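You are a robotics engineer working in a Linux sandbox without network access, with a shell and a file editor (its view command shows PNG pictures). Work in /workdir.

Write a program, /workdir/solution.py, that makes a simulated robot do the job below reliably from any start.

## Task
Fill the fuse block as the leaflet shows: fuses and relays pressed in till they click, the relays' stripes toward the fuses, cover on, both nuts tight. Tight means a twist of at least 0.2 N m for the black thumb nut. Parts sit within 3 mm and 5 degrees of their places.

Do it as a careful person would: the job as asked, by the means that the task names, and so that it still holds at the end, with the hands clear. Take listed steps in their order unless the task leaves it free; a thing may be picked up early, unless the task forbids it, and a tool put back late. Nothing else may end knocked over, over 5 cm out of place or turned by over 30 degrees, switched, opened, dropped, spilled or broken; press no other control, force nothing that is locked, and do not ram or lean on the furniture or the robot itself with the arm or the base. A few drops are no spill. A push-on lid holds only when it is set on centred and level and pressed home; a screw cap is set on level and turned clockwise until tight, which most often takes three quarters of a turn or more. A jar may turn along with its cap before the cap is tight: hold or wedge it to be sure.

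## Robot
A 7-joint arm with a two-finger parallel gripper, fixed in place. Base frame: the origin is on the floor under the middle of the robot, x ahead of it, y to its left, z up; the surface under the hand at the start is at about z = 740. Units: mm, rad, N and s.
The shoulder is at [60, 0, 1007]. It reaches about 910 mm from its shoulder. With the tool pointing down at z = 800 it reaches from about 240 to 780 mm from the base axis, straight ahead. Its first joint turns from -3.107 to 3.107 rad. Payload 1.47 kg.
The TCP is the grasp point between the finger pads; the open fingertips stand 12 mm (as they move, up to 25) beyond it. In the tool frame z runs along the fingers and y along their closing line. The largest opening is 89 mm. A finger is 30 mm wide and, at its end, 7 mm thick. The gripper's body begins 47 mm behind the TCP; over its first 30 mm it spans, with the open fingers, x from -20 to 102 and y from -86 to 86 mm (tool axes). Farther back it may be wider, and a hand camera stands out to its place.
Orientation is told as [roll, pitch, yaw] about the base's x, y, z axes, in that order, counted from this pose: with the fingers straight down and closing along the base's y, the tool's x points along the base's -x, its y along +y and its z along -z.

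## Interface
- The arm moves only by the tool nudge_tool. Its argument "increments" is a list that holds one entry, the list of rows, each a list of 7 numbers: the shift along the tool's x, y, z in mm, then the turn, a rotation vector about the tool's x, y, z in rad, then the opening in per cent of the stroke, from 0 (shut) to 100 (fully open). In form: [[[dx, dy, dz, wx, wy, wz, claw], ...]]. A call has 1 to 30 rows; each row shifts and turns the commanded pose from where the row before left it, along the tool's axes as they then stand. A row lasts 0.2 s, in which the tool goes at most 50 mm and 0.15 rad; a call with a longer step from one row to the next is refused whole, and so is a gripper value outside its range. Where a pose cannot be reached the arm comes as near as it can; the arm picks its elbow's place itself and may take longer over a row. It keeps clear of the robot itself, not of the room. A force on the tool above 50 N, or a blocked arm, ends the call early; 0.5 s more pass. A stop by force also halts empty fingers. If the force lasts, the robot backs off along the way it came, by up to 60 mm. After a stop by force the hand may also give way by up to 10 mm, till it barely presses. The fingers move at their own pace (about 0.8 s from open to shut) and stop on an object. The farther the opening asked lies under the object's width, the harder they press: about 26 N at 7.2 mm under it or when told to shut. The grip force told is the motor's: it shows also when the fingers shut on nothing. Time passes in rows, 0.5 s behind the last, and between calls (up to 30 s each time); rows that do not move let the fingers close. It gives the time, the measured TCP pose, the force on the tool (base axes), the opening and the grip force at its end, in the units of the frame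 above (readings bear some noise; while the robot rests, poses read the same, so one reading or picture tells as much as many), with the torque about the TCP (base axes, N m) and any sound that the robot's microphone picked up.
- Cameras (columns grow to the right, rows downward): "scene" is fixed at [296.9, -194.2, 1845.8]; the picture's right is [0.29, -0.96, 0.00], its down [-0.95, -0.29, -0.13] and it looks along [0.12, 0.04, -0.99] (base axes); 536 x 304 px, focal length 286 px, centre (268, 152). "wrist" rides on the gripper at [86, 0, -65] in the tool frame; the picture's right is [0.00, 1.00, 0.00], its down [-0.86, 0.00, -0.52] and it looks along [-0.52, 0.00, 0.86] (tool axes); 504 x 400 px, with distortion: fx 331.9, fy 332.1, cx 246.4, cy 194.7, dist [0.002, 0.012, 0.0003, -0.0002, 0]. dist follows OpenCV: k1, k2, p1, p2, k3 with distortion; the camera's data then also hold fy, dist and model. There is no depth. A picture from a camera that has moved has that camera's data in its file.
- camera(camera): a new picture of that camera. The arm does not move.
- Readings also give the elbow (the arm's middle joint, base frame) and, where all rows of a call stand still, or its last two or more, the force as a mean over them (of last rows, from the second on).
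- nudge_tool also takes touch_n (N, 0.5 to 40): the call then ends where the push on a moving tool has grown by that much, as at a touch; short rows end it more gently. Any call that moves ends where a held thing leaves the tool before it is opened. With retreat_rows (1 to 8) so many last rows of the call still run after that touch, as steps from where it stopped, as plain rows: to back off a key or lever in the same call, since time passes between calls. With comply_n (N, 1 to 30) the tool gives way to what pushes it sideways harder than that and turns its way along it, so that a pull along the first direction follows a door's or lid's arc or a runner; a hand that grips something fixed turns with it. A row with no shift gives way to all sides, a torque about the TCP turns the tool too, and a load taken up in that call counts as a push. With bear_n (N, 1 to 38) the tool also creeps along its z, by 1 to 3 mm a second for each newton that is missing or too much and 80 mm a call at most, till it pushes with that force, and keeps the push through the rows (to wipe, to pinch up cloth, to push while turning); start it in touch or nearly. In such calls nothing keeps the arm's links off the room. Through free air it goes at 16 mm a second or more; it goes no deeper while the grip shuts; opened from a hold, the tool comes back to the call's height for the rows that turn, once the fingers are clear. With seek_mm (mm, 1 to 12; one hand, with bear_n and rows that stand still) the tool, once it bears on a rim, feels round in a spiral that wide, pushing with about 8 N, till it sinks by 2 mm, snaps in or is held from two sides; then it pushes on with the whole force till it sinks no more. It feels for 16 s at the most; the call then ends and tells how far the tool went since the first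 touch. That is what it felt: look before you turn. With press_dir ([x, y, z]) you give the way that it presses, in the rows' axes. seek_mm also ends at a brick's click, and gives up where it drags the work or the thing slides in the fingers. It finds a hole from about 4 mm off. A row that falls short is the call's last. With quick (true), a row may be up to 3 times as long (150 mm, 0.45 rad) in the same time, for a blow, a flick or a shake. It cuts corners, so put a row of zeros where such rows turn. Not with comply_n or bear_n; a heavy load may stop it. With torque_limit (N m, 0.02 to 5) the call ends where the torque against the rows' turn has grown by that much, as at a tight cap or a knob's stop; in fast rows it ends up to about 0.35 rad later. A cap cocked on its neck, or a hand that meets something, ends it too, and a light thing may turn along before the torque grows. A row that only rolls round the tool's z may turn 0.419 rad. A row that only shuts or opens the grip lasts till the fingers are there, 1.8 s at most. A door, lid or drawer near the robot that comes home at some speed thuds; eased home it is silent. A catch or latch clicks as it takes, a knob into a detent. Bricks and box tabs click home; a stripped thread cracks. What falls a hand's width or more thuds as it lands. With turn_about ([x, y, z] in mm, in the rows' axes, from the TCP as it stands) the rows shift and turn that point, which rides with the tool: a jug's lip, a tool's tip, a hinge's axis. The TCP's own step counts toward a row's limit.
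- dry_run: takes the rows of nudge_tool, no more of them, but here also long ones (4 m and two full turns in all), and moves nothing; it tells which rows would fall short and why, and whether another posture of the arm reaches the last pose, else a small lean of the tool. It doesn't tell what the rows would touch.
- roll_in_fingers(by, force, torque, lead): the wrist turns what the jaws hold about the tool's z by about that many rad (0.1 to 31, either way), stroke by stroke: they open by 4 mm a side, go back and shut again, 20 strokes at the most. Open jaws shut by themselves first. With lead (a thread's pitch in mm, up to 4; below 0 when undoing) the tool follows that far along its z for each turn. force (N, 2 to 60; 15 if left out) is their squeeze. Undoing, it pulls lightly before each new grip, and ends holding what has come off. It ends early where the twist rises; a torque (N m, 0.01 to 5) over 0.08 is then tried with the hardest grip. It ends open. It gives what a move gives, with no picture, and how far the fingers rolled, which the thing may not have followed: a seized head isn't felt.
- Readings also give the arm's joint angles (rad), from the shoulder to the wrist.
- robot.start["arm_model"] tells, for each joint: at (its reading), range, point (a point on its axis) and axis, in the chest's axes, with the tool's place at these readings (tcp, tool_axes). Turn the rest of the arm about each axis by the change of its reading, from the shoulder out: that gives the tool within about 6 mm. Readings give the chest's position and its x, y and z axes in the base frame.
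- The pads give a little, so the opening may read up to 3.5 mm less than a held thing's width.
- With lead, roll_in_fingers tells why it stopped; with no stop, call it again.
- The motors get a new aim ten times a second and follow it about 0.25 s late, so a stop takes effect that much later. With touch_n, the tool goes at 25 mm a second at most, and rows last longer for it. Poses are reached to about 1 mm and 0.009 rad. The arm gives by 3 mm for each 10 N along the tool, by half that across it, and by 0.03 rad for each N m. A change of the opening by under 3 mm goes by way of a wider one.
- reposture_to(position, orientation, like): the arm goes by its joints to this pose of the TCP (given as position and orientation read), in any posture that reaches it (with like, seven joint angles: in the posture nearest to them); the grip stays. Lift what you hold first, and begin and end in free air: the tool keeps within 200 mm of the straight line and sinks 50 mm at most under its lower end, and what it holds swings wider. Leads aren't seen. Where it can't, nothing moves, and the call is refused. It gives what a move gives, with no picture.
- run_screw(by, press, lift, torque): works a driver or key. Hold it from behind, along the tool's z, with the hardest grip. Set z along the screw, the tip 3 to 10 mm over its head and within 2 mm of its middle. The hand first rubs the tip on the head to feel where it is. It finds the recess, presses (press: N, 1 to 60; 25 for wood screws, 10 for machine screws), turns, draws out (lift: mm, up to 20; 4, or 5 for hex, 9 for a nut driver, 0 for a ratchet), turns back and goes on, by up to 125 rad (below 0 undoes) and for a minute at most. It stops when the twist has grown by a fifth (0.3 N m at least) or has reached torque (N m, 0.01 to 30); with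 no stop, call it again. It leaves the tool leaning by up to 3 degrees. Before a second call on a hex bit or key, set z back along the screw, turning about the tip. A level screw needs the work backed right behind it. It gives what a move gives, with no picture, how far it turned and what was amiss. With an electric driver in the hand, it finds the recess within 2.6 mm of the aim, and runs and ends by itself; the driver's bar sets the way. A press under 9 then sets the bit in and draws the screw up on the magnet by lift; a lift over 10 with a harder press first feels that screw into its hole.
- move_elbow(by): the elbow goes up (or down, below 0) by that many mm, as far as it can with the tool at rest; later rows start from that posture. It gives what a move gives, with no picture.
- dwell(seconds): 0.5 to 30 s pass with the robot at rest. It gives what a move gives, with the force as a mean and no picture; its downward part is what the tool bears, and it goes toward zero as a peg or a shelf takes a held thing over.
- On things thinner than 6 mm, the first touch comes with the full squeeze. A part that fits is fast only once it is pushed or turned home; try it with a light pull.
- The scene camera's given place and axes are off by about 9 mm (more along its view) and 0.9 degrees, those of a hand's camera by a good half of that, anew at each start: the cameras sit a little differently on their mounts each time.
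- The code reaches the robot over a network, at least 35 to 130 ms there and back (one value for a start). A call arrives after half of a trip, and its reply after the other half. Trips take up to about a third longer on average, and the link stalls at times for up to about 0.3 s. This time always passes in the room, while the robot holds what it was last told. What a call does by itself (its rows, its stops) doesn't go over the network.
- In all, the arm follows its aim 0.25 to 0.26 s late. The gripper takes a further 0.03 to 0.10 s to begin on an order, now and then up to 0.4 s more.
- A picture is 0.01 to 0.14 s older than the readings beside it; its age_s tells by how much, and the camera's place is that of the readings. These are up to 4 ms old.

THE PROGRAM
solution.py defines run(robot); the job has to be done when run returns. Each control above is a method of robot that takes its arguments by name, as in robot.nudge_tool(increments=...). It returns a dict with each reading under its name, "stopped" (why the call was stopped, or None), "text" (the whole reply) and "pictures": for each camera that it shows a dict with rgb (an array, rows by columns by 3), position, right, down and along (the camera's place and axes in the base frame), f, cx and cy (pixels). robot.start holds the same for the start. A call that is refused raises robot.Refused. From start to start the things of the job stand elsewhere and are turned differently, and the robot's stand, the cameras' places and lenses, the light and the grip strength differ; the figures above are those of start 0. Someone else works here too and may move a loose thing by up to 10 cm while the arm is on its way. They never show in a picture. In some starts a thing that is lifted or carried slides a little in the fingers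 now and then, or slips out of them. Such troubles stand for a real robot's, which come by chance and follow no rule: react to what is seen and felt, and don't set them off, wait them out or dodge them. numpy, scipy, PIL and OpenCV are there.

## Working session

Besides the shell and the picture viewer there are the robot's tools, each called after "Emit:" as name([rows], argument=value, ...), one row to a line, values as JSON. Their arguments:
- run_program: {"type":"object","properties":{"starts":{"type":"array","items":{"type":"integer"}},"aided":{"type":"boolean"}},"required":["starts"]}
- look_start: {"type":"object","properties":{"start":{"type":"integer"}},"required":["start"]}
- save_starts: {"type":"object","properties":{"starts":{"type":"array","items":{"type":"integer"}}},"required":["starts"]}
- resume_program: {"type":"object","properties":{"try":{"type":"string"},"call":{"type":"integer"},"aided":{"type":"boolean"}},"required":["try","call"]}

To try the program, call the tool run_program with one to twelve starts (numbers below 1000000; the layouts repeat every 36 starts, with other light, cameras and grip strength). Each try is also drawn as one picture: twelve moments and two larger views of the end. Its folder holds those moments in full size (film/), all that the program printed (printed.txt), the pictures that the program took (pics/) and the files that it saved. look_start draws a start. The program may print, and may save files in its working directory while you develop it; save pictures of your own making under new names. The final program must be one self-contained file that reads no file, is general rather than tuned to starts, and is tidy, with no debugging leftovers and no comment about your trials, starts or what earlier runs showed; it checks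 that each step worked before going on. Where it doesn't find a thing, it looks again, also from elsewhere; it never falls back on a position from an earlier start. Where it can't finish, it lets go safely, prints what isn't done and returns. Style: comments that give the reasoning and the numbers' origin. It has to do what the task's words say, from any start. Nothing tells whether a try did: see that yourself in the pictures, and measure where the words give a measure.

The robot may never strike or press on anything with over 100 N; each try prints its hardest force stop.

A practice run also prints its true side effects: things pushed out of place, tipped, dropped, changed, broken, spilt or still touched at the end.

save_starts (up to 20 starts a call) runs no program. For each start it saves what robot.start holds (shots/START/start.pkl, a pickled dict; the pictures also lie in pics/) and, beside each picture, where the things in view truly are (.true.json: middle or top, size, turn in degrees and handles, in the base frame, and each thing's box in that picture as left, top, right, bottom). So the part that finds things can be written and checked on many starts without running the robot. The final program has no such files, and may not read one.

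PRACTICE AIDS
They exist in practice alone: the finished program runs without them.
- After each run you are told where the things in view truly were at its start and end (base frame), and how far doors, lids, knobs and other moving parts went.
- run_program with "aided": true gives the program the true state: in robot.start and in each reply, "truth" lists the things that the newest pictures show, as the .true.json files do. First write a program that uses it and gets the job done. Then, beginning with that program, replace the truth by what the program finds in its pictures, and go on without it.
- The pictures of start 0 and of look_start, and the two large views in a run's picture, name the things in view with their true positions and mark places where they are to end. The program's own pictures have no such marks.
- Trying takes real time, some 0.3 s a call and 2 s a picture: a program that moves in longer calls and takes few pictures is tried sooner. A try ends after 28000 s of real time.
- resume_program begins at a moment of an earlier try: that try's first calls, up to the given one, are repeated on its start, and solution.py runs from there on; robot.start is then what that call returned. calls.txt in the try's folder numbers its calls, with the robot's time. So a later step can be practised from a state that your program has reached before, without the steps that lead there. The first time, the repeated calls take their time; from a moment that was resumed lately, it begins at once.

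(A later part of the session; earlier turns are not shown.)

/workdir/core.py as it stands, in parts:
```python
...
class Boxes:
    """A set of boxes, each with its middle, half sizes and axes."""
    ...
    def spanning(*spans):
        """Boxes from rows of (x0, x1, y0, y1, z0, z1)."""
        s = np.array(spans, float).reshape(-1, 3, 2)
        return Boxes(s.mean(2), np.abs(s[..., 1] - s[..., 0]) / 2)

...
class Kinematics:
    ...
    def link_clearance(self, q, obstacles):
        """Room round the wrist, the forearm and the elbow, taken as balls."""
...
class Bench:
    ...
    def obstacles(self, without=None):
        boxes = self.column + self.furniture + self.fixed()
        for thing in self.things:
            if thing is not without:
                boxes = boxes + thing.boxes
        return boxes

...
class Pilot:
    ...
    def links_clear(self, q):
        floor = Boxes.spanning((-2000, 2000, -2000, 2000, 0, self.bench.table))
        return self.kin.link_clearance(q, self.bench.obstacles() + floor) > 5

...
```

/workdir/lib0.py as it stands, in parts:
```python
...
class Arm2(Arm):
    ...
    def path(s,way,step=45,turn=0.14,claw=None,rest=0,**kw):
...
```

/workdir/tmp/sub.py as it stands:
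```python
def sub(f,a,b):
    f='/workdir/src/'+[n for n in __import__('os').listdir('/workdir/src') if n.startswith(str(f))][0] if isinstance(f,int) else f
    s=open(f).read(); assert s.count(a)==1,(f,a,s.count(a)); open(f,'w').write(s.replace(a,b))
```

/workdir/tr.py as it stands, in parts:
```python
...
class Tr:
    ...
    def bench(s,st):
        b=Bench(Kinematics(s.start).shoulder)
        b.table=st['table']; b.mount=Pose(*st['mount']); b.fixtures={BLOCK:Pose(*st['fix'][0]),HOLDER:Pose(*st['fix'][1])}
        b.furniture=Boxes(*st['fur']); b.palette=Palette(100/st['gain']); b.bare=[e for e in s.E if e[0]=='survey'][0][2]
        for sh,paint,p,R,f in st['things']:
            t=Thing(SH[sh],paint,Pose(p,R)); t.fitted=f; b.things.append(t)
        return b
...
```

```bash
cd /workdir && cat src/70_plan.py
```

```text
# ---------------------------------------------------------------- planning a move

PLAY = 3.5  # mm between each finger and a thing before it is taken
RELEASE = 2.5  # and after it is let go: a 7 mm finger has 11 mm between two fuses


@functools.cache
def swept_hand(width, opening):
    """Points on all that the hand fills while it shuts from an opening onto a width,
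    with 0.8 mm to spare at the fingers and 5 at the body, whose size is less certain."""
    g, tip = opening / 2, max(tip_length(width), tip_length(opening))
    blades = Boxes.spanning(*[(-15, 15, s * (width / 2 + 1.6), s * (g + 7), tip - 43, tip) for s in (1, -1)])
    backs = finger_boxes(opening)[[1, 2, 4, 5]]
    return np.concatenate([blades.grown(0.8).skin(3.6), backs.grown(0.8).skin(7), body_boxes(opening).grown(5).skin(15)])


def turn_between(a, b):
    return rot(unit(np.cross(a, b)) * np.arccos(np.clip(a @ b, -1, 1)))


def contacts(shape, pose, across):
    """The two patches of a thing that pads closing along `across` come to bear on."""
    skin = pose(shape.skin)
    along = skin @ across
    return skin[along < along.min() + 0.7], skin[along > along.max() - 0.7]


class Grips:
    """The ways to take a thing with the fingers closing along `across`. A `firm` grip is on two
    faces of its body; one on corners or legs leaves in doubt how it sits in the fingers."""

    LEANS = np.radians([0, 12, 25, 38, 45, 52, 58])

    def __init__(self, thing, across, firm, play, ground, planner):
        self.thing, self.across, self.firm, self.ground = thing, across, firm, ground
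        self.pose = Pose(thing.pose.p, rot(bearing(across) * EZ)) if thing.shape.turned else thing.pose
        self.sides = contacts(thing.shape, self.pose, across)
        self.middle = (self.sides[0].mean(0) + self.sides[1].mean(0)) / 2
        self.width = (self.sides[1] @ across).max() - (self.sides[0] @ across).min()
        self.opening = self.width + 2 * play
        self.hand = swept_hand(round(self.width), round(self.opening))
        self.hand_after = swept_hand(round(self.width), round(self.width + 2 * RELEASE))
        self.up = unit(EZ - across[2] * across)
        down = max(np.r_[self.pose.R.T, -self.pose.R.T], key=lambda v: -v @ self.up)
        down, sideways = unit(down - (down @ across) * across), np.cross(across, self.up)
        rows = []
        for lean, flip, side in itertools.product(np.r_[self.LEANS, -self.LEANS[1:]], (1, -1),
                                                  (0, -6, 6) if thing.shape.turned else range(-18, 19, 3 + 3 * firm)):
            y, z = flip * across, rot(lean * across) @ down
            # The fingertips start 6 mm past the thing's middle; what is in their way lifts them.
            rows.append((Pose(self.middle + side * sideways + (6 - tip_length(self.width)) * z,
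                              np.transpose([np.cross(y, z), y, z])),
                         abs(side) / 30 + 0.3 * abs(lean) + 0.3 * (abs(lean) > 0.95) + (play < PLAY)))
        p, R = stacked([row[0] for row in rows])
        p, cost = self.lifted(p, R), np.array([row[1] for row in rows])
        some = self.area(p, R) > 5
        q, awkward = planner.reach(p[some], R[some])
        self.p, self.R, self.q, self.cost = (a[np.isfinite(awkward)] for a in (p[some], R[some], q, cost[some] + awkward))

    def lifted(self, p, R):
        for _ in range(1 if self.up[2] > 0.999 else 3):
            p = p + np.outer(self.ground.rise(self.hand, p, R), self.up) / self.up[2]
        return p

    def area(self, p, R):
        """About how many mm² the worse pad bears on."""
        def under_pad(points):
            x, _, z = np.moveaxis((points - p[:, None]) @ R, -1, 0)
            return ((np.abs(x) < 15) & (z < tip_length(self.width)) & (z > tip_length(self.width) - 35)).sum(1)

        return np.minimum(*map(under_pad, self.sides))

    def toward(self, goal, ground, least, lean):
        """The better grips that also leave room for the hand, leaning `lean` at most, with the thing at a goal."""
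        carry = goal @ self.pose.inv()
        rows = np.flatnonzero((carry.R @ self.R)[:, 2, 2] < -np.cos(lean))
        p, R = self.p[rows], self.R[rows]
        p = self.lifted(p + np.outer(ground.rise(self.hand_after, carry(p), carry.R @ R), carry.R[2]), R)
        area = self.area(p, R)
        cost = np.where(area < least, np.inf, self.cost[rows] + 60 / (area + 8))
        best = [k for k in np.argsort(cost)[:6] if np.isfinite(cost[k])]
        free = ground.rise(self.hand_after, carry(p[best]), carry.R @ R[best]) < 0.4
        return [Move(self, Pose(p[k], R[k]), self.q[rows[k]], goal, cost[k]) for k, ok in zip(best, free) if ok]


class Move:
    """One pick and place. held: the thing's pose in the tool frame; goal: where it is to go."""

    def __init__(self, grips, tool, posture, goal, cost):
        self.grips, self.tool, self.posture, self.goal, self.cost = grips, tool, posture, goal, cost
        self.thing, self.held = grips.thing, tool.inv() @ grips.pose
        self.purpose = self.end_posture = None

    @property
    def end(self):
        return self.goal @ self.held.inv()


# A push with the shut fingers: they come down at `tool`, behind the thing, and go `length` along `way`.
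Shove = collections.namedtuple("Shove", "thing tool posture way length")


class Planner:
    """A part goes into its place only when it is held from above. One that lies on its side is first
    stood up: taken with the hand leaning one way and set down with it leaning the other, a relay on
    its pins, a fuse in the holder. Where it lies badly for that, it is first moved to a bare spot,
    and where it cannot be gripped at all, it is pushed into the open."""

    def __init__(self, pilot, bench):
        self.pilot, self.bench, self.kin = pilot, bench, pilot.kin
        self.failed = []  # tool poses at which something went wrong
        self.shoved = []  # and those from which a push has been tried

    def reach(self, p, R):
        """Postures for tool poses, and their awkwardness."""
        if not len(p):
            return np.zeros((0, 7)), np.zeros(0)
        q, awkward = self.kin.solve([Pose(*pose) for pose in zip(p, R)])
        return q, np.where(self.pilot.links_clear(q), awkward, np.inf)

    def failures(self, pose):
        return sum(np.linalg.norm(tool.p - pose.p) < 12 and tool.angle_to(pose) < 0.3 for tool in self.failed + self.shoved)

    def ground(self, point, without, extra=Boxes()):
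        return Relief(self.bench.obstacles(without) + extra, self.bench.table, point, 300, 0.8)

    def grips(self, thing, rough, moved=None):
        """moved: the real thing, if `thing` is only where it will be."""
        shape, R = thing.shape, thing.pose.R
        ground = self.ground(thing.pose.p, moved or thing, thing.boxes[1:] if shape is COVER else Boxes())
        if shape.turned:
            ways = [(heading(angle), True) for angle in np.radians(np.arange(0, 180, 22.5))]
        else:
            ways = [(R[:, k], k < 2) for k in ([1] if shape is COVER else range(2 + rough)) if abs(R[2, k]) < 0.6]
        if rough and shape in (FUSE, RELAY):
            for across in map(heading, np.radians(np.arange(0, 180, 7.5))):
                # Two corners hold if the line between them is well inside the cone of friction.
                near, far = contacts(shape, thing.pose, across)
                if unit(far.mean(0) - near.mean(0)) @ across > 0.975 and np.abs(across @ R).max() < 0.97:
                    ways.append((across, False))
        found = [Grips(thing, *way, play, ground, self) for way in ways for play in (PLAY, 1.6)]
        return [grips for grips in found if len(grips.p)]

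    def choose(self, purpose, grips, goals, least, moved=None):
        """The best of the moves to any of the goals, or None."""
        moves, grounds = [], {}
        for goal, way in itertools.product(goals, grips):
            place = tuple(goal.p[:2].round())
            if place not in grounds:
                grounds[place] = self.ground(goal.p, moved or way.thing)
            lean = 1.05 if purpose != "place" else 0.25 if way.thing.shape is FUSE else 0.05
            moves += way.toward(goal, grounds[place], least, lean)
        for move, q, awkward in zip(moves, *self.reach(*stacked([move.end for move in moves]))):
            move.purpose, move.end_posture = purpose, q
            move.cost += awkward + 1.5 * (self.failures(move.tool) + self.failures(move.end))
            if purpose == "slot":  # it has to be taken out again, best from straight above
                move.cost += max(self.bench.away(move.goal.p) - 640, 0) / 30
            if purpose == "place":
                move.cost += 50 * (1 + move.end.R[2, 2])
        return min((move for move in moves if np.isfinite(move.cost)), key=lambda move: move.cost, default=None)

    def spots(self, thing):
        """Bare places, roomy, in easy reach and near the thing; best first."""
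        bench, cells = self.bench, self.bench.bare
        room = bench.obstacles(thing).distance(cells + 10 * EZ)
        cost = (np.maximum(90 - room, 0) / 25 + np.maximum(abs(bench.away(cells) - 490) - 60, 0) / 40
                + np.linalg.norm(cells - thing.pose.p, axis=1) / 400)
        cost[room < np.linalg.norm(thing.shape.corners[:, :2], axis=1).max() + 22] = np.inf
        for _ in range(12):
            if not np.isfinite(cost).any():
                return
            spot = cells[cost.argmin()]
            cost[np.linalg.norm(cells - spot, axis=1) < 50] = np.inf
            yield spot

    def resting(self, shape, spot, R):
        return Pose(spot - EZ * (shape.corners @ R[2]).min(), R)

    def stand_up(self, thing, grips, moved=None):
        if thing.shape is FUSE:
            holder, others = self.bench.fixtures[HOLDER], self.bench.obstacles(moved or thing)
            # The blades go 9 of their 11.6 mm into the slots before the fingers let go.
            slots = [holder @ flat(x, y, FUSE.foot - 9, turn) for x, y in HOLDER_SLOTS for turn in (0, np.pi)]
            slots = [slot for slot in slots if others.distance(slot(FUSE.corners[1:8:2])).min() > 14]
            return self.choose("slot", grips, slots, 45, moved)
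        for spot in self.spots(moved or thing):
            goals = [self.resting(thing.shape, spot, rot(turn * EZ)) for turn in np.arange(8) * np.pi / 4]
            if move := self.choose("table", grips, goals, 110, moved):
                return move

    def shift(self, thing):
        """A move to a bare spot from where the thing can be stood up, if it needs to be."""
        shape, grips = thing.shape, self.grips(thing, rough=True)
        R = levelled(thing.pose.R)[0]
        if R[2, 2] < -0.5:  # from its head to its legs is too far for one move
            R = rot(np.pi / 2 * EX)
        for spot in self.spots(thing) if grips else ():
            # Legs that point away from the robot let the hand lean in from the near side.
            outward = bearing(spot - self.bench.shoulder) - bearing(-R[:, 2])
            for turn in (0, 0.6, -0.6, 1.2, -1.2, 1.8, -1.8, 3.1):
                goal = self.resting(shape, spot, rot((outward + turn) * EZ) @ R)
                move = self.choose("table", grips, [goal], 6)
                then = Thing(*thing.kind, goal)
                if move and (R[2, 2] > 0.5 or self.stand_up(then, self.grips(then, False, thing), thing)):
                    return move

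    def shove(self, thing):
        """The push that takes a thing nearest to a bare spot and into easy reach, or None."""
        bench, hand, middle = self.bench, swept_hand(0, 0), thing.pose.p
        skin, others = thing.pose(thing.shape.skin[::7]), bench.obstacles(thing).near(middle, 200)
        ground, outward = self.ground(middle, thing), bearing(middle - bench.shoulder)
        angles = bearing(bench.fixtures[BLOCK].R[:, 0]) + np.arange(16) * np.pi / 8
        leans = [(0, 0), (0.4, 0), (0.75, -0.5), (0.75, 0), (0.75, 0.5), (1.0, 0)]
        shoves, costs = [], []
        for way, length in itertools.product(map(heading, angles), (30, 60, 100)):
            track, beside = np.outer(np.arange(0, length + 1, 5), way), np.cross(EZ, way)
            room = others.distance(skin + track[:, None]).min(1)
            end = middle + track[-1]
            if room.min() < min(room[0], 0) - 1 or bench.away(end) > max(bench.away(middle) - 5, 700):
                continue
            cost = np.linalg.norm(bench.bare - end, axis=1).min() / 20 + length / 100 + max(bench.away(end) - 700, 0) / 30
            for (lean, side), spin in itertools.product(leans, angles[::2]):
                R = rot(lean * heading(outward + side - np.pi / 2)) @ rot(spin * EZ) @ TOOL_DOWN
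                points = hand @ R.T
                lowest = points[:, 2].min()
                tips = points[points[:, 2] - lowest < skin[:, 2].max() - bench.table]
                back = ((middle - skin) @ way).max() + (tips @ way).max() + 2
                p = np.r_[middle[:2], bench.table + 0.7 - lowest] - back * way - (tips @ beside).mean() * beside
                rise = ground.rise(hand, p + track, np.tile(R, (len(track), 1, 1))).max()
                if bench.table + rise < middle[2] - 1:  # the fingers bear on it below its middle
                    shoves.append(Shove(thing, Pose(p + rise * EZ, R), None, way, length))
                    costs.append(cost + lean + rise / 8 - np.ptp(tips @ beside) / 40 + 1.5 * self.failures(shoves[-1].tool))
        q, awkward = self.reach(*stacked([shove.tool for shove in shoves]))
        costs = costs + awkward + self.reach(*stacked([s.tool.shifted(s.length * s.way) for s in shoves]))[1] / 2
        if np.isfinite(costs).any():
            return shoves[costs.argmin()]._replace(posture=q[costs.argmin()])

    def plan(self, thing, places):
        """The next move on a thing's way to one of its places, or None."""
        grips = self.grips(thing, rough=False)
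        move = self.choose("place", grips, places, 150) or self.stand_up(thing, grips)
        if not move or move.cost > 4:
            move = self.shift(thing) or move
        # A grip on a few mm² may slip; it is risked only where pushing has not helped.
        if not move or move.cost > 4.4 + 0.5 * sum(np.linalg.norm(tool.p - thing.pose.p) < 80 for tool in self.shoved):
            move = self.shove(thing) or move
        return move

    def blocker(self, thing, places):
        """The loose neighbour that has to go before there is a move for a thing, or None."""
        things = self.bench.things
        neighbours = sorted((other for other in things if other is not thing and not other.fitted),
                            key=lambda other: other.boxes.distance(thing.pose.p))[:8]
        try:
            for count, other in enumerate(neighbours, 1):
                self.bench.things = [kept for kept in things if kept not in neighbours[:count]]
                if self.plan(thing, places):
                    return other
        finally:
            self.bench.things = things


def places_of(shape, number, block):
    """The poses that a thing may have at home. The heights were felt with the fingertips."""
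    if shape is RELAY:
        return [block @ Pose((*RELAY_POCKETS[number], 6.1))]
    if shape is FUSE:
        return [block @ flat(*FUSE_POCKETS[number], 2.2, turn) for turn in (0, np.pi)]
    if shape is COVER:
        return [block @ flat(0, 0, 37, turn) for turn in (np.pi / 2, -np.pi / 2)]
    return [block @ flat(*STUDS[number], 38, turn) for turn in np.arange(8) * np.pi / 4]
```

```bash
cd /workdir && cat src/75_work.py src/80_job.py
```

```text
# ---------------------------------------------------------------- handling the things

# Felt with the arm, in mm above home: the highest that a thing is stopped if it is a little off its place,
# and the highest that one rests which has found it. Then how wide to feel round for the place.
SEATS = {RELAY: (10.3, 6.8, 4), FUSE: (10.2, 6.8, 3), COVER: (9.0, 3.0, 4), NUT: (7.5, 6.8, 2.5)}
THREAD = 5.5  # mm that a nut runs down its stud
HOME = 1.8  # mm; a part that has clicked feels up to 1.5 high, one that has not 2.4 or more
PRESSES = {RELAY: (27, 36, 40), FUSE: (17, 28, 36)}  # N; a relay clicks at about 20, a fuse at about 11
TWIST = 0.35  # N m: well over the 0.2 that counts as tight


class Handler:
    """Carries out a move. Every approach ends at a light touch, and every step is checked."""

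    def __init__(self, pilot, planner):
        self.pilot, self.planner, self.arm, self.bench = pilot, planner, pilot.arm, pilot.bench
        self.move = None  # the move under way, while its thing is in the fingers
        self.held = self.first_sight = self.first_gap = None

    def perform(self, move):
        thing = move.thing
        self.pick(move)
        self.carry(move.goal, move.end_posture)
        if move.purpose == "place":
            self.feed(move.goal)
            if thing.shape is NUT:
                self.screw(move.goal)
            self.release(move.goal)
            if thing.shape in PRESSES:
                self.press(thing)
            elif thing.shape is NUT and self.feel(thing) > 2.5:
                raise Trouble("the nut is tight before it is down")
            thing.fitted = True
        else:
            self.set_down(move.goal)
        self.withdraw()

    def shove(self, shove):
        arm, thing = self.arm, shove.thing
        self.planner.shoved.append(shove.tool)
        arm.fingers(0)
        self.pilot.hover(shove.tool, posture=shove.posture)
        self.reach_down(shove.tool, 0)
        start = arm.pose.p
        arm.touch(shove.way, shove.length, force=8, pace=4)  # this ends early if the thing jams
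        thing.pose = thing.pose.shifted((arm.pose.p - start) @ shove.way * shove.way)
        arm.move(arm.pose.shifted(-4 * shove.way), rest=0)
        self.withdraw()

    def lower(self, pose, short):
        """From a hover down to `short` mm above a pose."""
        if not self.arm.move(pose.shifted(short * EZ), pace=5, rest=0, touch_n=5):
            self.planner.failed.append(pose)
            raise Trouble("something is in the hand's way")

    def above(self, pose):
        return self.arm.pose.p[2] - pose.p[2]

    def reach_down(self, pose, beyond, ease=0.7):
        """Brings empty fingers down to a pose or `beyond` it; if they meet the ground they ease off it."""
        arm = self.arm
        self.lower(pose, 4)
        arm.settle(pose.shifted(4 * EZ), within=0.7, tries=3)
        if arm.touch(-EZ, 4 + beyond):
            if self.above(pose) > 2.5:
                self.planner.failed.append(pose)
                raise Trouble("the fingers do not get down far enough")
            arm.move(arm.pose.shifted(ease * EZ), rest=0)

    def pick(self, move):
        arm, grips, thing = self.arm, move.grips, move.thing
        arm.fingers(grips.opening)
        self.pilot.hover(move.tool, posture=move.posture)
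        if Finder([self.pilot.picture()], self.bench).misses(thing):
            raise Trouble(f"the {thing} is no longer where it was")
        # A grip on a thin thing needs all the depth there is. The fingers grow longer as they shut.
        shallow = grips.area(*stacked([move.tool]))[0] < 150
        self.reach_down(move.tool, 3 * shallow, 0.7 + max(tip_length(grips.width) - tip_length(arm.gap), 0))
        arm.fingers(0)
        if arm.gap < 6 or grips.firm and abs(arm.gap - grips.width) > 2.5:
            self.planner.failed.append(move.tool)
            arm.fingers(grips.opening)
            raise Trouble(f"the fingers missed the {thing}")
        # The pads square the thing up and centre it between them; along them it stays as it was.
        middle, across = arm.pose.inv()(grips.middle), grips.across @ arm.pose.R
        squared = Pose(middle * (1, 0, 1), turn_between(across, EY * np.sign(across[1]))) @ Pose(-middle)
        self.move, self.held, self.first_gap = move, squared @ arm.pose.inv() @ grips.pose, arm.gap
        self.bench.things.remove(thing)
        self.first_sight = self.pilot.picture(in_hand=True) if grips.firm else None

    def check_hold(self):
        """Notices a slip by the fingers' gap, and a slide by comparing pictures. One camera cannot tell
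        which way along the pads a thing slid: its weight draws it toward the tips; the rest is left to touch."""
        thing, first = self.move.thing, self.first_sight
        if self.arm.gap < 6 or first and abs(self.arm.gap - self.first_gap) > 2:
            raise Trouble(f"the {thing} slipped in the fingers")
        if first:
            now = self.pilot.picture(in_hand=True)
            if shift := slide_between(first, now, thing.shape.boxes.at(self.held)):
                sight = now.rays(now.project(self.held.p) + (0, shift))
                self.held = Pose(now.eye + (self.held.p - now.eye)[0] * sight / sight[0], self.held.R)
                self.first_sight = now

    def carry(self, goal, posture):
        self.pilot.hover(goal @ self.held.inv(), self.move.thing.shape.boxes.at(self.held), posture)
        self.check_hold()

    def set_down(self, goal):
        """Onto whatever is under the goal. A fuse's blades feel for the holder's slots, 3.6 mm wide, by hops."""
        arm, shape = self.arm, self.move.thing.shape
        holder, corners = self.bench.fixtures[HOLDER], goal(shape.corners)
        if shape is FUSE and HOLDER.boxes.at(holder).distance(corners).min() < -4:
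            sunk = holder.p[2] - corners[:, 2].min()
            self.lower(goal @ self.held.inv(), sunk + 4)
            for hop in (0, 1.6, -1.6, 3.2, -3.2):
                end = goal.shifted(hop * goal.R[:, 1]) @ self.held.inv()
                arm.settle(end.shifted((sunk + 3) * EZ), within=0.5)
                arm.touch(-EZ, sunk + 3, force=2.5, pace=1.5)
                if self.above(end) < sunk - 5:
                    return self.release(goal.shifted(-1.5 * EZ))  # it drops to the slots' floor
                arm.move(arm.pose.shifted(3 * EZ), rest=0)
            self.planner.failed.append(end)
            raise Trouble("the fuse does not go into the holder")
        end = goal @ self.held.inv()
        self.lower(end, 8)
        if arm.touch(-EZ, 13, force=2.5):
            arm.move(arm.pose.shifted(0.5 * EZ), rest=0)
        self.release(goal)

    def feed(self, home):
        """Lowers the thing into its pocket or onto its stud; if it is stopped short, feels round for it."""
        arm, thing = self.arm, self.move.thing
        stopped, rests, width = SEATS[thing.shape]
        arm.sounds = ""
        self.lower(home @ self.held.inv(), stopped + 6)
        for attempt in range(3):
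            end = home @ self.held.inv()
            arm.settle(end.shifted((stopped + 3) * EZ))
            arm.touch(-EZ, stopped + 6, force=4)
            if thing.shape is NUT or self.above(end) > rests - 1:
                arm.move(rest=3, bear_n=10, seek_mm=width, press_dir=(-arm.pose.R[2]).tolist())
            if self.above(end) < rests:
                return
            arm.move(arm.pose.shifted((stopped + 6 - self.above(end)) * EZ), pace=10, rest=0)
            self.check_hold()
        self.planner.failed.append(self.move.tool)
        raise Trouble(f"the {thing} does not go into its place")

    def feel(self, thing):
        """Sets the shut fingertips lightly on a thing in its place; tells how far it stands above home."""
        arm, rests = self.arm, SEATS[thing.shape][1]
        home = Pose(thing.pose(thing.shape.half * EZ) + tip_length(0) * EZ, levelled(arm.pose.R)[0])
        arm.settle(home.shifted((rests + 6) * EZ), within=1.2, tries=3)
        arm.fingers(0)
        if not arm.touch(-EZ, rests + 10, pace=3):
            raise Trouble(f"the {thing} is not in its place")
        return self.above(home)

    def press(self, thing):
        """Presses a part home with the shut fingertips, which cannot slide on it as the pads would."""
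        arm = self.arm
        if self.feel(thing) > SEATS[thing.shape][1] + 0.8:
            raise Trouble(f"the {thing} does not sit in its pocket")
        for force in PRESSES[thing.shape]:
            if "snap" not in arm.sounds:
                arm.touch(-EZ, 30, force=force)
        if "snap" not in arm.sounds and self.feel(thing) > HOME:
            raise Trouble(f"the {thing} does not click")

    def roll(self, angle):
        """Turns the nut between the fingers; tells how far they rolled and whether the twist stopped them."""
        arm = self.arm
        arm.note(arm.robot.roll_in_fingers(by=angle, lead=float(np.sign(angle)), torque=TWIST, force=20))
        arm.aim, arm.opening = arm.pose, arm.gap
        return "twist" in str(arm.reply["stopped"])

    def screw(self, home):
        """Runs a nut down its thread, about six turns of 1 mm, till the twist has risen."""
        arm, start = self.arm, self.arm.pose
        for turned in 12.0 * np.arange(1, 7):
            if self.roll(12.0):
                return
            # The hand drifts while it rolls: back over the stud, as low as the thread has taken the nut.
            arm.settle(Pose([*home.p[:2], start.p[2] - min(turned / (2 * np.pi), THREAD)], start.R), within=0.7, tries=3)
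        raise Trouble("the nut does not get tight")

    def release(self, pose):
        thing, self.move = self.move.thing, None
        self.arm.fingers(self.arm.gap + 2 * RELEASE)
        thing.pose = pose
        self.bench.things.append(thing)

    def withdraw(self):
        """Straight up from whatever the hand is at; open fingers hide least from the camera."""
        self.pilot.rise()
        self.arm.fingers(STROKE)

    def holding(self):
        return self.move and self.arm.opening == 0 and self.arm.gap > 6

    def recover(self):
        """Leaves the hand empty and clear. What it still holds goes back to where it came from."""
        arm = self.arm
        with contextlib.suppress(Trouble):
            if self.holding():
                origin = self.move.grips.pose
                self.pilot.hover(origin @ self.held.inv(), self.move.thing.shape.boxes.at(self.held), self.move.posture)
                self.set_down(origin)
        with contextlib.suppress(Trouble):
            if self.holding():  # or else onto what is below
                arm.touch(-EZ, 150, pace=4)
        if self.move:  # it is somewhere under the hand
            pose, bench = arm.pose @ self.held, self.bench
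            ground = Relief(bench.fixed(), bench.table, pose.p, 10, 5).under(pose.p)
            self.release(Pose([*pose.p[:2], ground + 8], pose.R))
        self.withdraw()


# ---------------------------------------------------------------- the job

# The leaflet's order: name, shape, paint and which of the places for that shape.
STEPS = ([(f"relay K{k + 1}", RELAY, paint, k) for k, paint in enumerate(RELAY_PAINTS)]
         + [(f"fuse F{k + 1}", FUSE, paint, k) for k, paint in enumerate(FUSE_PAINTS)]
         + [("the cover", COVER, "grey", 0), ("the first nut", NUT, "black", 0), ("the second nut", NUT, "black", 1)])


class Job:
    def __init__(self, robot):
        self.arm = Arm(robot)
        self.bench = Bench(self.arm.kin.shoulder)
        self.pilot = Pilot(self.arm, self.bench)
        self.planner = Planner(self.pilot, self.bench)
        self.handler = Handler(self.pilot, self.planner)
        self.done = {}  # the thing fitted in each step
        self.surveys = 0

    def overview(self, way, lean):
        """A picture from high above the bench, on a bearing from the shoulder."""
        tool = Pose(self.arm.kin.shoulder + 390 * heading(way) + 140 * EZ,
                    rot((way + np.pi) * EZ) @ rot(lean * EY) @ TOOL_DOWN)
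        self.pilot.go(tool)
        return self.pilot.picture()

    def find_fixtures(self):
        """Finds the block, the holder and the leaflet, and calibrates the camera on them.
        Returns the close views that it took."""
        bench, views = self.bench, []
        found = {BLOCK: (0, None), HOLDER: (0, None)}

        def search(way, lean):
            views.append(self.overview(way, lean))
            for fixture in found:
                found[fixture] = max(found[fixture], search_fixture(fixture, views[-1], bench.table), key=lambda e: e[0])

        # A whole pattern correlates by 0.65 or more, anything else by 0.5 at most.
        sweep = [(way, lean) for lean in (0.75, 1.0, 0.5) for way in (-0.2, 0.5, -0.9, 1.2, -1.5)]
        while sweep and found[BLOCK][0] < 0.55:
            search(*sweep.pop(0))
        if found[BLOCK][0] < 0.45:
            raise Trouble("the fuse block was not found")
        way = bearing(found[BLOCK][1].p - self.arm.kin.shoulder)
        for side in (0.35, -0.35):
            search(way + side, 0.95)
        while sweep and found[HOLDER][0] < 0.62:
            search(*sweep.pop(0))
        if found[HOLDER][0] < 0.45:
            raise Trouble("the parts holder was not found")
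        bench.fixtures = {fixture: pose for fixture, (_, pose) in found.items()}
        block = bench.fixtures[BLOCK]
        bench.furniture = find_leaflet(views, block, bench.table, mat_tint(views, block, bench.table))[1]
        close = []
        for fixture, pose in bench.fixtures.items():
            own = []
            for distance, slant in ((260, 0.55), (230, 0.55), (260, 0.8), (230, 0.55), (260, 0.3)):
                own.append(self.pilot.look(pose.p + EZ, distance, slant, own, spin=2.5))
            bench.fixtures[fixture] = confirm_fixture(fixture, pose, own)
            close += own
        bench.mount, bench.fixtures, bench.table, miss = calibrate(close, bench.fixtures)
        if miss > 0.5:
            raise Trouble("the pictures of the block do not agree")
        bench.palette = Palette(block_grey(close, bench.fixtures[BLOCK]))
        return close

    def survey(self, views=()):
        """Maps the mat round the block from two rows of views; each new survey looks from other places."""
        bench, views, slant = self.bench, list(views), (0.0, 0.55, 0.3)[self.surveys % 3]
        block, self.surveys = bench.fixtures[BLOCK], self.surveys + 1
        for x, ys in ((-170, (-440, -220, 0, 220, 400)), (90, (400, 220, 0, -220, -440))):
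            for y in ys:
                with contextlib.suppress(Trouble):  # a corner of the mat may be out of reach
                    views.append(self.pilot.look(block((x, y, 5 - BLOCK.height)), 340, slant, views[-1:] if slant else ()))
        finder, area = Finder(views, bench), (block((-60, -50, 0)), (290, 580))
        finder.update(*area)
        bench.bare = finder.bare(*area)

    def search(self, point):
        """Looks round a place, as far as a thing may have been moved or have bounced."""
        views = []
        for slant in (0.0, 0.55, 0.55, 0.3):
            views.append(self.pilot.look(point, 300, slant, views))
        Finder(views, self.bench).update(point, (150, 150))

    def measure(self, thing):
        """The thing as two or more close views show it now, or None."""
        views, point = [], thing.pose.p
        for slant in (0.55, 0.55, 0.3, 0.8):
            views.append(self.pilot.look(point, 270 if thing.shape is COVER else 190, slant, views))
            if len(views) > 1:
                finder = Finder(views, self.bench)
                gone = finder.misses(thing)
                fresh = [new for new in finder.update(point, (60, 60), thing) if new.kind == thing.kind]
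                if fresh:
                    return min(fresh, key=lambda new: np.linalg.norm(new.pose.p - point))
                if gone:
                    return None

    def find(self, kind, near):
        """A loose thing of a kind, freshly measured: the one nearest to a place."""
        for attempt in range(7):
            known = sorted(self.bench.loose(kind), key=lambda thing: np.linalg.norm(thing.pose.p - near))
            # One that is missing may lie in the way, so it is sought before its twin is taken.
            if not known or attempt < 3 and len(self.bench.loose(kind, fitted=True)) < KIT[kind]:
                self.survey()
            elif thing := self.measure(known[0]):
                return thing
            else:
                self.search(known[0].pose.p)

    def make_room(self, thing, places):
        """A move that takes away the neighbour which is in the way, or None."""
        other = self.planner.blocker(thing, places)
        other = other and self.measure(other)
        return other and (self.planner.shift(other) or self.planner.shove(other))

    def fit(self, step):
        """Takes a thing through as many moves as it needs; after any trouble it looks again."""
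        name, shape, paint, number = step
        block = self.bench.fixtures[BLOCK]
        places, near, troubles = places_of(shape, number, block), block.p, 0
        for _ in range(24):
            try:
                thing = self.find((shape, paint), near)
                if thing is None:
                    break
                move = self.planner.plan(thing, places) or self.make_room(thing, places)
                if move is None:
                    raise Trouble(f"no way to take the {thing}")
                try:
                    (self.handler.shove if isinstance(move, Shove) else self.handler.perform)(move)
                finally:
                    near = thing.pose.p
                if thing.fitted:
                    self.done[step] = thing
                    return
            except Trouble as trouble:
                print(f"{name}: {trouble}")
                self.handler.recover()
                troubles += 1
                if troubles > 9:
                    break
        raise Trouble(f"{name} could not be fitted")

    def work(self):
        self.survey(self.find_fixtures())
        for step in STEPS:
            self.fit(step)


def run(robot):
    job = Job(robot)
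    try:
        job.work()
    except Trouble as trouble:
        print(f"Stopped: {trouble}.")
    with contextlib.suppress(Trouble):
        job.handler.recover()
        job.overview(bearing(job.arm.pose.p - job.arm.kin.shoulder), 0.3)
    left = [step[0] for step in STEPS if step not in job.done]
    print("Not done: " + ", ".join(left) if left else "All parts clicked, the cover is on and both nuts are tight.")
```

```bash
cd /workdir && cat tmp/y.py; cat only.sh build.sh t.sh; cat tmp/sub.py; cat tmp/rp.py; cat tmp/det.py
```

```text
from rp import *
T,b,P,th,n=at_plan('025_start37',3); mv=P.plan(th,places_of(FUSE,2,b.fixtures[BLOCK])); print(describe(mv),mv.posture,mv.end_posture)
b.things.remove(th); a=P.pilot.arm; kin=a.kin
for dq in (0,-.3,.3,-.6,.6,-1,1):
    q=mv.posture.copy(); q[2]+=dq; q=kin.refine([mv.tool],[q],30)[0][0]; f=a.robot; f.q=q; f.pose=kin.pose(q); f.gap=f.width=29.; a.opening=0; a.note(f.reply()); a.aim=a.pose
    qs,miss=kin.refine([a.pose.shifted(h*EZ) for h in Pilot.LIFTS],[q]*7)
    print(dq,q,kin.link_clearance(qs,b.obstacles()).round(),miss.round(),end=' ')
    try: P.pilot.hover(mv.end,FUSE.boxes.at(mv.held),mv.end_posture); print('ok')
    except Trouble as t: print(t)
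#!/bin/bash
# only.sh STEPS [DROPS]
cd /workdir; sed "s/^ONLY=None/ONLY=$1/; s/^DROPS={}/DROPS=${2:-dict()}/" trace.py > tmp/trace_only.py; ./build.sh tmp/trace_only.py; python -c "import solution"
#!/bin/bash
# build.sh [extra files]: concatenates src into solution.py
cd /workdir; cat src/*.py > core.py; cat src/*.py "$@" > solution.py; cat src/*.py dev.py > cdev.py
#!/bin/bash
for r in /workdir/runs/$1*; do echo $r; cut -c1-${2:-140} $r/trace.txt | grep -v "touch3.*free"; done
def sub(f,a,b):
    f='/workdir/src/'+[n for n in __import__('os').listdir('/workdir/src') if n.startswith(str(f))][0] if isinstance(f,int) else f
    s=open(f).read(); assert s.count(a)==1,(f,a,s.count(a)); open(f,'w').write(s.replace(a,b))
import sys; sys.path.insert(0,'/workdir'); sys.path.insert(0,'/workdir/tmp')
from pl2 import *
def at_plan(run,i):
    T=Tr(run); e=[e for e in T.E if e[0]=='plan'][i]; b=T.bench(e[1]); f=Fake(T.k%36,cdev); f.start=dict(T.start)
    th=min(b.things,key=lambda t:np.linalg.norm(t.pose.p-e[2][2]))
    return T,b,Planner(Pilot(Arm(f),b),b),th,e[1]['n']
import sys; sys.path.insert(0,'/workdir')
from ds import *
def mid(t):
    c=t.shape.corners; return t.pose((c.min(0)+c.max(0))/2)
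for k in eval(sys.argv[1]):
    b,v,n,tr,st=dataset(k); t0=time.time()
    F=Finder(v[n-10:],b); B=b.fixtures[BLOCK]
    F.update(B((-60,-50,0)),(290,580)); t1=time.time()
    left=[t for t in tr if t['name'].split()[-1] in('fuse','relay','nut','cover')]
    F=Finder(v[n-10:],b); out=[]
    for th in b.things:
        sh,paint=th.kind; j=F.judge(th)
        m=[t for t in left if t['name'].endswith(sh.name) and (t['name'].startswith(paint) or sh is COVER) and np.linalg.norm(mid(th)-t['centre'])<8]
        if m:
            left.remove(m[0]); t=m[0]; e=mid(th)-t['centre']; tilt=np.degrees(np.arccos(np.clip(th.pose.R[2,2],-1,1)))
            if len(sys.argv)>2 or abs(tilt-t['tilt'])>3 or np.abs(e).max()>2.5 or th.grade<.72 or j[0]<.55: out.append('  %-13s e%s tilt %d/%d %s'%(th,e.round(1),tilt,t['tilt'],np.array([*j,th.grade])))
        else: out.append('   FALSE %-13s %s %s'%(th,mid(th).round(),np.array([*j,th.grade])))
    print(k,'missing',[(t['name'],t['centre'],t['tilt']) for t in left],round(t1-t0,1),*out,sep='\n' if 0 else ' ')
    pickle.dump([(t.shape.name,t.paint,t.pose.p,t.pose.R) for t in b.things],open(f'tmp/things{k}.pkl','wb'))
```

```bash
cd /workdir && cat trace.py && cat tmp/pl2.py && python - <<'E'
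import sys; sys.path.insert(0,'tmp')
from sub import sub
sub(60,'''    def links_clear(self, q):
        floor = Boxes.spanning((-2000, 2000, -2000, 2000, 0, self.bench.table))
        return self.kin.link_clearance(q, self.bench.obstacles() + floor) > 5
''','''    def links_clear(self, q, passing=False):
        """passing: on a way between two postures, where the robot keeps clear of its own column."""
        floor = Boxes.spanning((-2000, 2000, -2000, 2000, 0, self.bench.table))
        return self.kin.link_clearance(q, self.bench.obstacles()[int(passing):] + floor) > 5
''')
sub(60,"and self.links_clear(q).all()","and self.links_clear(q, True).all()")
E
./build.sh; python tmp/y.py
```

```text
# ---- tracing (development only)
import pickle, time, traceback
np.set_printoptions(suppress=True,precision=1,linewidth=200)
ONLY=None
DROPS={}
_run=run
def short(t): return t[t.find('out of reach')+45:].split('\n')[0][:90]
def tilt(T): return int(round(np.degrees(np.arccos(np.clip(-T.R[2,2],-1,1)))*(1 if T.R[2,0]>-.01 else -1)))
def run(robot):
    out=open('trace.txt','w'); t0=time.time(); PICS=[]; EV=[]; S={'job':None,'tag':'','truth':None}
    def log(*a): print('%4.0f'%(time.time()-t0),*a,file=out,flush=True)
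    def state(b): return dict(table=b.table,mount=(b.mount.p,b.mount.R),fix=[(p.p,p.R) for p in b.fixtures.values()],fur=(b.furniture.c,b.furniture.h,b.furniture.R),
        things=[(t.shape.name,t.paint,t.pose.p,t.pose.R,t.fitted) for t in b.things],gain=b.palette.gain if b.palette else None,n=len(PICS))
    def wrap(cls,name,before=None,after=None):
        f=getattr(cls,name)
        def g(self,*a,**k):
            if before: before(self,*a,**k)
            r=f(self,*a,**k)
            if after: after(self,r,*a,**k)
            return r
        setattr(cls,name,g)
    cam=robot.camera
    def camera(**k):
        d=cam(**k); a=S['job'].arm; P=dict(d['pictures']['wrist']); S['truth']=d.get('truth')
        P['rgb']=cv2.imencode('.jpg',P['rgb'],[cv2.IMWRITE_JPEG_QUALITY,97,cv2.IMWRITE_JPEG_SAMPLING_FACTOR,cv2.IMWRITE_JPEG_SAMPLING_FACTOR_444])[1]
        PICS.append((S['tag'],a.pose.p,a.pose.R,a.gap,P,d.get('truth'))); return d
    robot.camera=camera
    wrap(Job,'__init__',after=lambda s,r,*a: S.update(job=s))
    def tag(t): return lambda s,*a,**k: S.update(tag=t)
    def inv(s):
        have=collections.Counter(t.kind for t in s.bench.things); return {f'{k[1]} {k[0].name}':have[k]-n for k,n in KIT.items() if have[k]!=n} or ''
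    wrap(Job,'survey',tag('survey'),lambda s,r,*a: (log('survey',inv(s)),EV.append(('survey',state(s.bench),s.bench.bare))))
    wrap(Job,'search',tag('search'),lambda s,r,p: log('search',p,inv(s)))
    def fit0(s,step):
        S['step']=step[0].split()[-1]; log('==',step[0],'t=%.0f'%s.arm.reply['t'])
    wrap(Job,'fit',fit0)
    def meas0(s,th): S.update(tag='measure',n=len(PICS)); EV.append(('measure',state(s.bench),(th.shape.name,th.paint,th.pose.p,th.pose.R)))
    wrap(Job,'measure',meas0,lambda s,r,th: log(' measure #%d+%d'%(S['n'],len(PICS)-S['n']),th,*((r.pose.p,'d',r.pose.p-th.pose.p,'zax %.2f g%.2f'%(r.pose.R[2,2],r.grade)) if r else ('LOST',th.pose.p)),inv(s)))
    def plan1(s,mv,th,*a):
        EV.append(('plan',state(s.bench),(th.shape.name,th.paint,th.pose.p,th.pose.R)))
        if not mv: return log(' plan NONE')
        if not hasattr(mv,'grips'): return log(' plan shove',tilt(mv.tool),mv.way,mv.length)
        g=mv.grips; log(' plan %s w%.0f%s%s %d>%d A%d c%.1f'%(mv.purpose,g.width,'' if g.firm else ' rough',' tight' if g.opening<g.width+5 else '',tilt(mv.tool),tilt(mv.end),g.area(*stacked([mv.tool]))[0],mv.cost),mv.goal.p)
    wrap(Planner,'plan',after=plan1)
    def judged(s,r,th):
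        if len(s.clues)==1: S['hover']='hover %.2f/%.2f'%r
    wrap(Finder,'judge',after=judged)
    def intool(s):
        if not S['truth']: return ''
        t=min(S['truth'],key=lambda t:np.linalg.norm(np.array(t['centre'])-s.arm.pose((0,0,25)))); c=s.move.thing.shape.corners
        return 'true-held',s.arm.pose.inv()(np.array(t['centre'])+(.5,.9,.6))-s.held((c.min(0)+c.max(0))/2),'tilt',t['tilt']
    def pick1(s,r,mv):
        log('  pick #%d'%(len(PICS)-1),S.get('hover'),'e',s.arm.pose.p-mv.tool.p,'gap',s.arm.gap,*(intool(s) if mv.grips.firm else ()))
        EV.append(('sight',len(PICS)-1,s.move.thing.shape.name,s.move.thing.paint,(s.held.p,s.held.R),None,0,1))
    wrap(Handler,'pick',tag('pick'),pick1)
    def hold1(s,r):
        if s.first_sight: log('  hold #%d'%(len(PICS)-1),'SLID %s'%(s.held.p-S['held'].p) if s.held is not S['held'] else '',*intool(s))
    wrap(Handler,'check_hold',lambda s: S.update(held=s.held),hold1)
    def ref(h,pose): S['ref']=pose
    wrap(Handler,'feed',lambda s,home: S.update(ref=lambda: home@s.held.inv(),tag='feed'))
    wrap(Handler,'set_down',lambda s,goal: S.update(ref=lambda: goal@s.held.inv(),tag='down'))
    wrap(Handler,'shove',lambda s,mv: S.update(ref=lambda: mv.tool))
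    wrap(Handler,'feel',lambda s,th: S.update(ref=lambda: Pose(th.pose(th.shape.half*EZ)+tip_length(0)*EZ)))
    wrap(Handler,'pick',lambda s,mv: S.update(ref=lambda: mv.tool))
    def moved(s,r,*a,**k):
        st=str(s.reply['stopped'] or '')
        if 'bear_n' in k or k.get('touch_n') and (not r or k['pace']<=4):
            log('   ','seek' if 'bear_n' in k else 'touch%.0f'%k['touch_n'],s.pose.p-S['ref']().p,'' if not r else 'free',s.reply.get('heard') or '',st[17:60] if 'bear_n' in k else '' if 'as much as' in st or r else 'CUT '+(st[:100] or short(s.reply['text'])))
        elif not r: log('    CUT',st[:150] or short(s.reply['text']))
        elif s.reply.get('heard'): log('    heard',s.reply['heard'])
    wrap(Arm,'move',after=moved)
    def noted(s,r,reply):
        if 'fingers rolled' in reply: log('    roll',reply['fingers rolled'],reply['stopped'],s.pose.p-S['ref']().p,reply.get('heard') or '')
        elif S.get('swing') and (reply['stopped'] or reply.get('heard')): log('    SWING',reply['stopped'],reply.get('heard'))
    wrap(Arm,'note',after=noted)
    wrap(Arm,'swing',lambda s,q: S.update(swing=1),lambda s,r,q: S.update(swing=0))
    def tr0(s,*a): S.update(swing=0); log('  TROUBLE',*a)
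    Trouble.__init__=tr0
    wrap(Handler,'recover',lambda s: log('  recover gap',s.arm.gap,s.arm.pose.p))
    carry0,swing0=Handler.carry,Arm.swing; S['moves']=collections.Counter()
    def carry(s,goal,posture):
        key=(S['step'],s.move.purpose); S['moves'][key]+=1; f=DROPS.get(key,[])
        if S['moves'][key]<=len(f):
            f=f[S['moves'][key]-1]; end=goal@s.held.inv(); a=s.arm; T=Pose(a.pose.p+f*(end.p-a.pose.p),a.pose.R@rot(min(f,1)*rotvec(a.pose.R.T@end.R)))
            s.pilot.hover(T,s.move.thing.shape.boxes.at(s.held)); a.fingers(a.gap+8); a.move(rest=3); a.fingers(0); log('  DROPPED at',a.pose.p); raise Trouble('dropped')
        carry0(s,goal,posture)
    Handler.carry=carry
    if ONLY is not None: STEPS[:]=[STEPS[k] for k in ONLY]
    try: _run(robot)
    except Exception: log(traceback.format_exc()); raise
    finally:
        log('end t=%.0f pics %d'%(S['job'].arm.reply['t'],len(PICS))); EV.append(('end',state(S['job'].bench)))
        pickle.dump((PICS,EV),open('trace.pkl','wb')); pickle.dump({k:v for k,v in robot.start.items() if k!='pictures'},open('start.pkl','wb'))
import sys,glob; sys.path.insert(0,'/workdir'); sys.path.insert(0,'/workdir/tmp')
from tr import *
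import cdev
from fake import Fake
def tilt(T): return int(round(np.degrees(np.arccos(np.clip(-T.R[2,2],-1,1)))*(1 if T.R[2,0]>-.01 else -1)))
def mid(t):
    c=t.shape.corners; return t.pose((c.min(0)+c.max(0))/2)
def setup(k):
    """k<36: old datasets; else newest traced run of that start"""
    if k<36:
        import pl; return pl.setup(k)+(None,)
    T=Tr(sorted(glob.glob(f'/workdir/runs/*_start{k}'))[0].split('/')[-1]); b=T.bench([e for e in T.E if e[0]=='survey'][0][1])
    f=Fake(k%36,cdev); f.start=dict(T.start); return b,Planner(Pilot(Arm(f),b),b),T
def detect(b,T):
    n=[e for e in T.E if e[0]=='survey'][0][1]['n']; tr={}
    for p in T.P[:n]:
        for t in p[5] or []: tr[(t['name'],*np.round(t['centre'][:2]))]=t
    left=[t for t in tr.values() if t['name'].split()[-1] in('fuse','relay','nut','cover')]; out=[]
    for th in b.things:
        m=[t for t in left if t['name'].endswith(th.shape.name) and (t['name'].startswith(th.paint) or th.shape is COVER) and np.linalg.norm(mid(th)-t['centre'])<8]
        if m:
            left.remove(m[0]); e=mid(th)-m[0]['centre']; a=np.degrees(np.arccos(np.clip(th.pose.R[2,2],-1,1)))
            if abs(a-m[0]['tilt'])>5 or np.abs(e).max()>3: out.append('%s e%s tilt %d/%d'%(th,e.round(1),a,m[0]['tilt']))
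        else: out.append('FALSE %s %s'%(th,mid(th).round()))
    return out+['MISSING %s %s %d'%(t['name'],t['centre'],t['tilt']) for t in left]
def describe(mv):
    if not hasattr(mv,'grips'): return 'push(%d %s x%s L%d z%.1f)'%(tilt(mv.tool),mv.way.round(1)[:2],mv.tool.R[:2,0].round(1),mv.length,(mv.tool(hand_points(0,7)))[:,2].min())
    g=mv.grips; return '%s(w%.0f%s%s %d>%d A%d c%.1f)'%(mv.purpose,g.width,'' if g.firm else ' rough',' tight' if g.opening<g.width+5 else '',tilt(mv.tool),tilt(mv.end),g.area(*stacked([mv.tool]))[0],mv.cost)
if __name__=='__main__':
  for k in eval(sys.argv[1]):
    b,P,T=setup(k); print('==',k,*(detect(b,T) if T else ())); total=0
    for name,sh,paint,i in STEPS:
        c=b.loose((sh,paint))
        if not c: continue
        th=min(c,key=lambda t:np.linalg.norm(t.pose.p-b.fixtures[BLOCK].p)); out=[]; d=np.linalg.norm((th.pose.p-b.shoulder)[:2]); worst=0
        for step in range(6):
            mv=P.plan(th,places_of(sh,i,b.fixtures[BLOCK]))
            if not mv: out.append('NONE'); th.pose=places_of(sh,i,b.fixtures[BLOCK])[0]; break
            out.append(('[%s]'%mv.thing if mv.thing is not th else '')+describe(mv))
            if not hasattr(mv,'grips'):
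                th.pose=P.resting(sh,np.r_[(th.pose.p+mv.way*mv.length)[:2],b.table],levelled(th.pose.R)[0]); continue
            mv.thing.pose=mv.goal.shifted(-2*EZ*(mv.purpose=='slot')); worst=max(worst,mv.cost)
            if mv.purpose=='place': break
        th.fitted=True; total+=len(out)
        if len(sys.argv)>2 or 'NONE' in out or len(out)>3 or worst>3.2 or 'push' in str(out): print('  %-12s d%d'%(th,d),*out)
    print('   moves',total)
slot(w29 58>-32 A60 c2.1) [-0.81  0.78  0.    2.77  0.01 -1.42  0.  ] [-0.47  0.6   0.    1.84 -0.92  0.64 -1.3 ]
0 [-0.81  0.78  0.    2.77  0.01 -1.42  0.  ] [ 14.  14.  14.  14.   5. -17. -11.] [0. 0. 0. 0. 0. 0. 0.] ok
-0.3 [-0.69  0.78 -0.11  2.77 -0.   -1.42  0.09] [ 14.  14.  14.  14.   5. -17. -10.] [0. 0. 0. 0. 0. 0. 0.] ok
0.3 [-0.93  0.78  0.11  2.77  0.01 -1.42 -0.09] [ 14.  14.  14.  14.   5. -17. -10.] [0. 0. 0. 0. 0. 0. 0.] ok
-0.6 [-0.56  0.8  -0.23  2.77 -0.01 -1.42  0.19] [ 16.  16.  15.  15.   5. -17.  -8.] [0. 0. 0. 0. 0. 0. 0.] ok
0.6 [-1.06  0.8   0.24  2.77  0.02 -1.43 -0.19] [ 15.  15.  15.  14.   5. -17.  -8.] [0. 0. 0. 0. 0. 0. 0.] ok
-1 [-0.37  0.85 -0.41  2.77 -0.03 -1.43  0.35] [ 20.  20.  19.  17.   5. -16.  -3.] [0. 0. 0. 0. 0. 0. 0.] ok
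1 [-1.25  0.85  0.42  2.77  0.04 -1.43 -0.35] [ 19.  19.  18.  17.   5. -16.  -3.] [0. 0. 0. 0. 0. 0. 0.] ok
```

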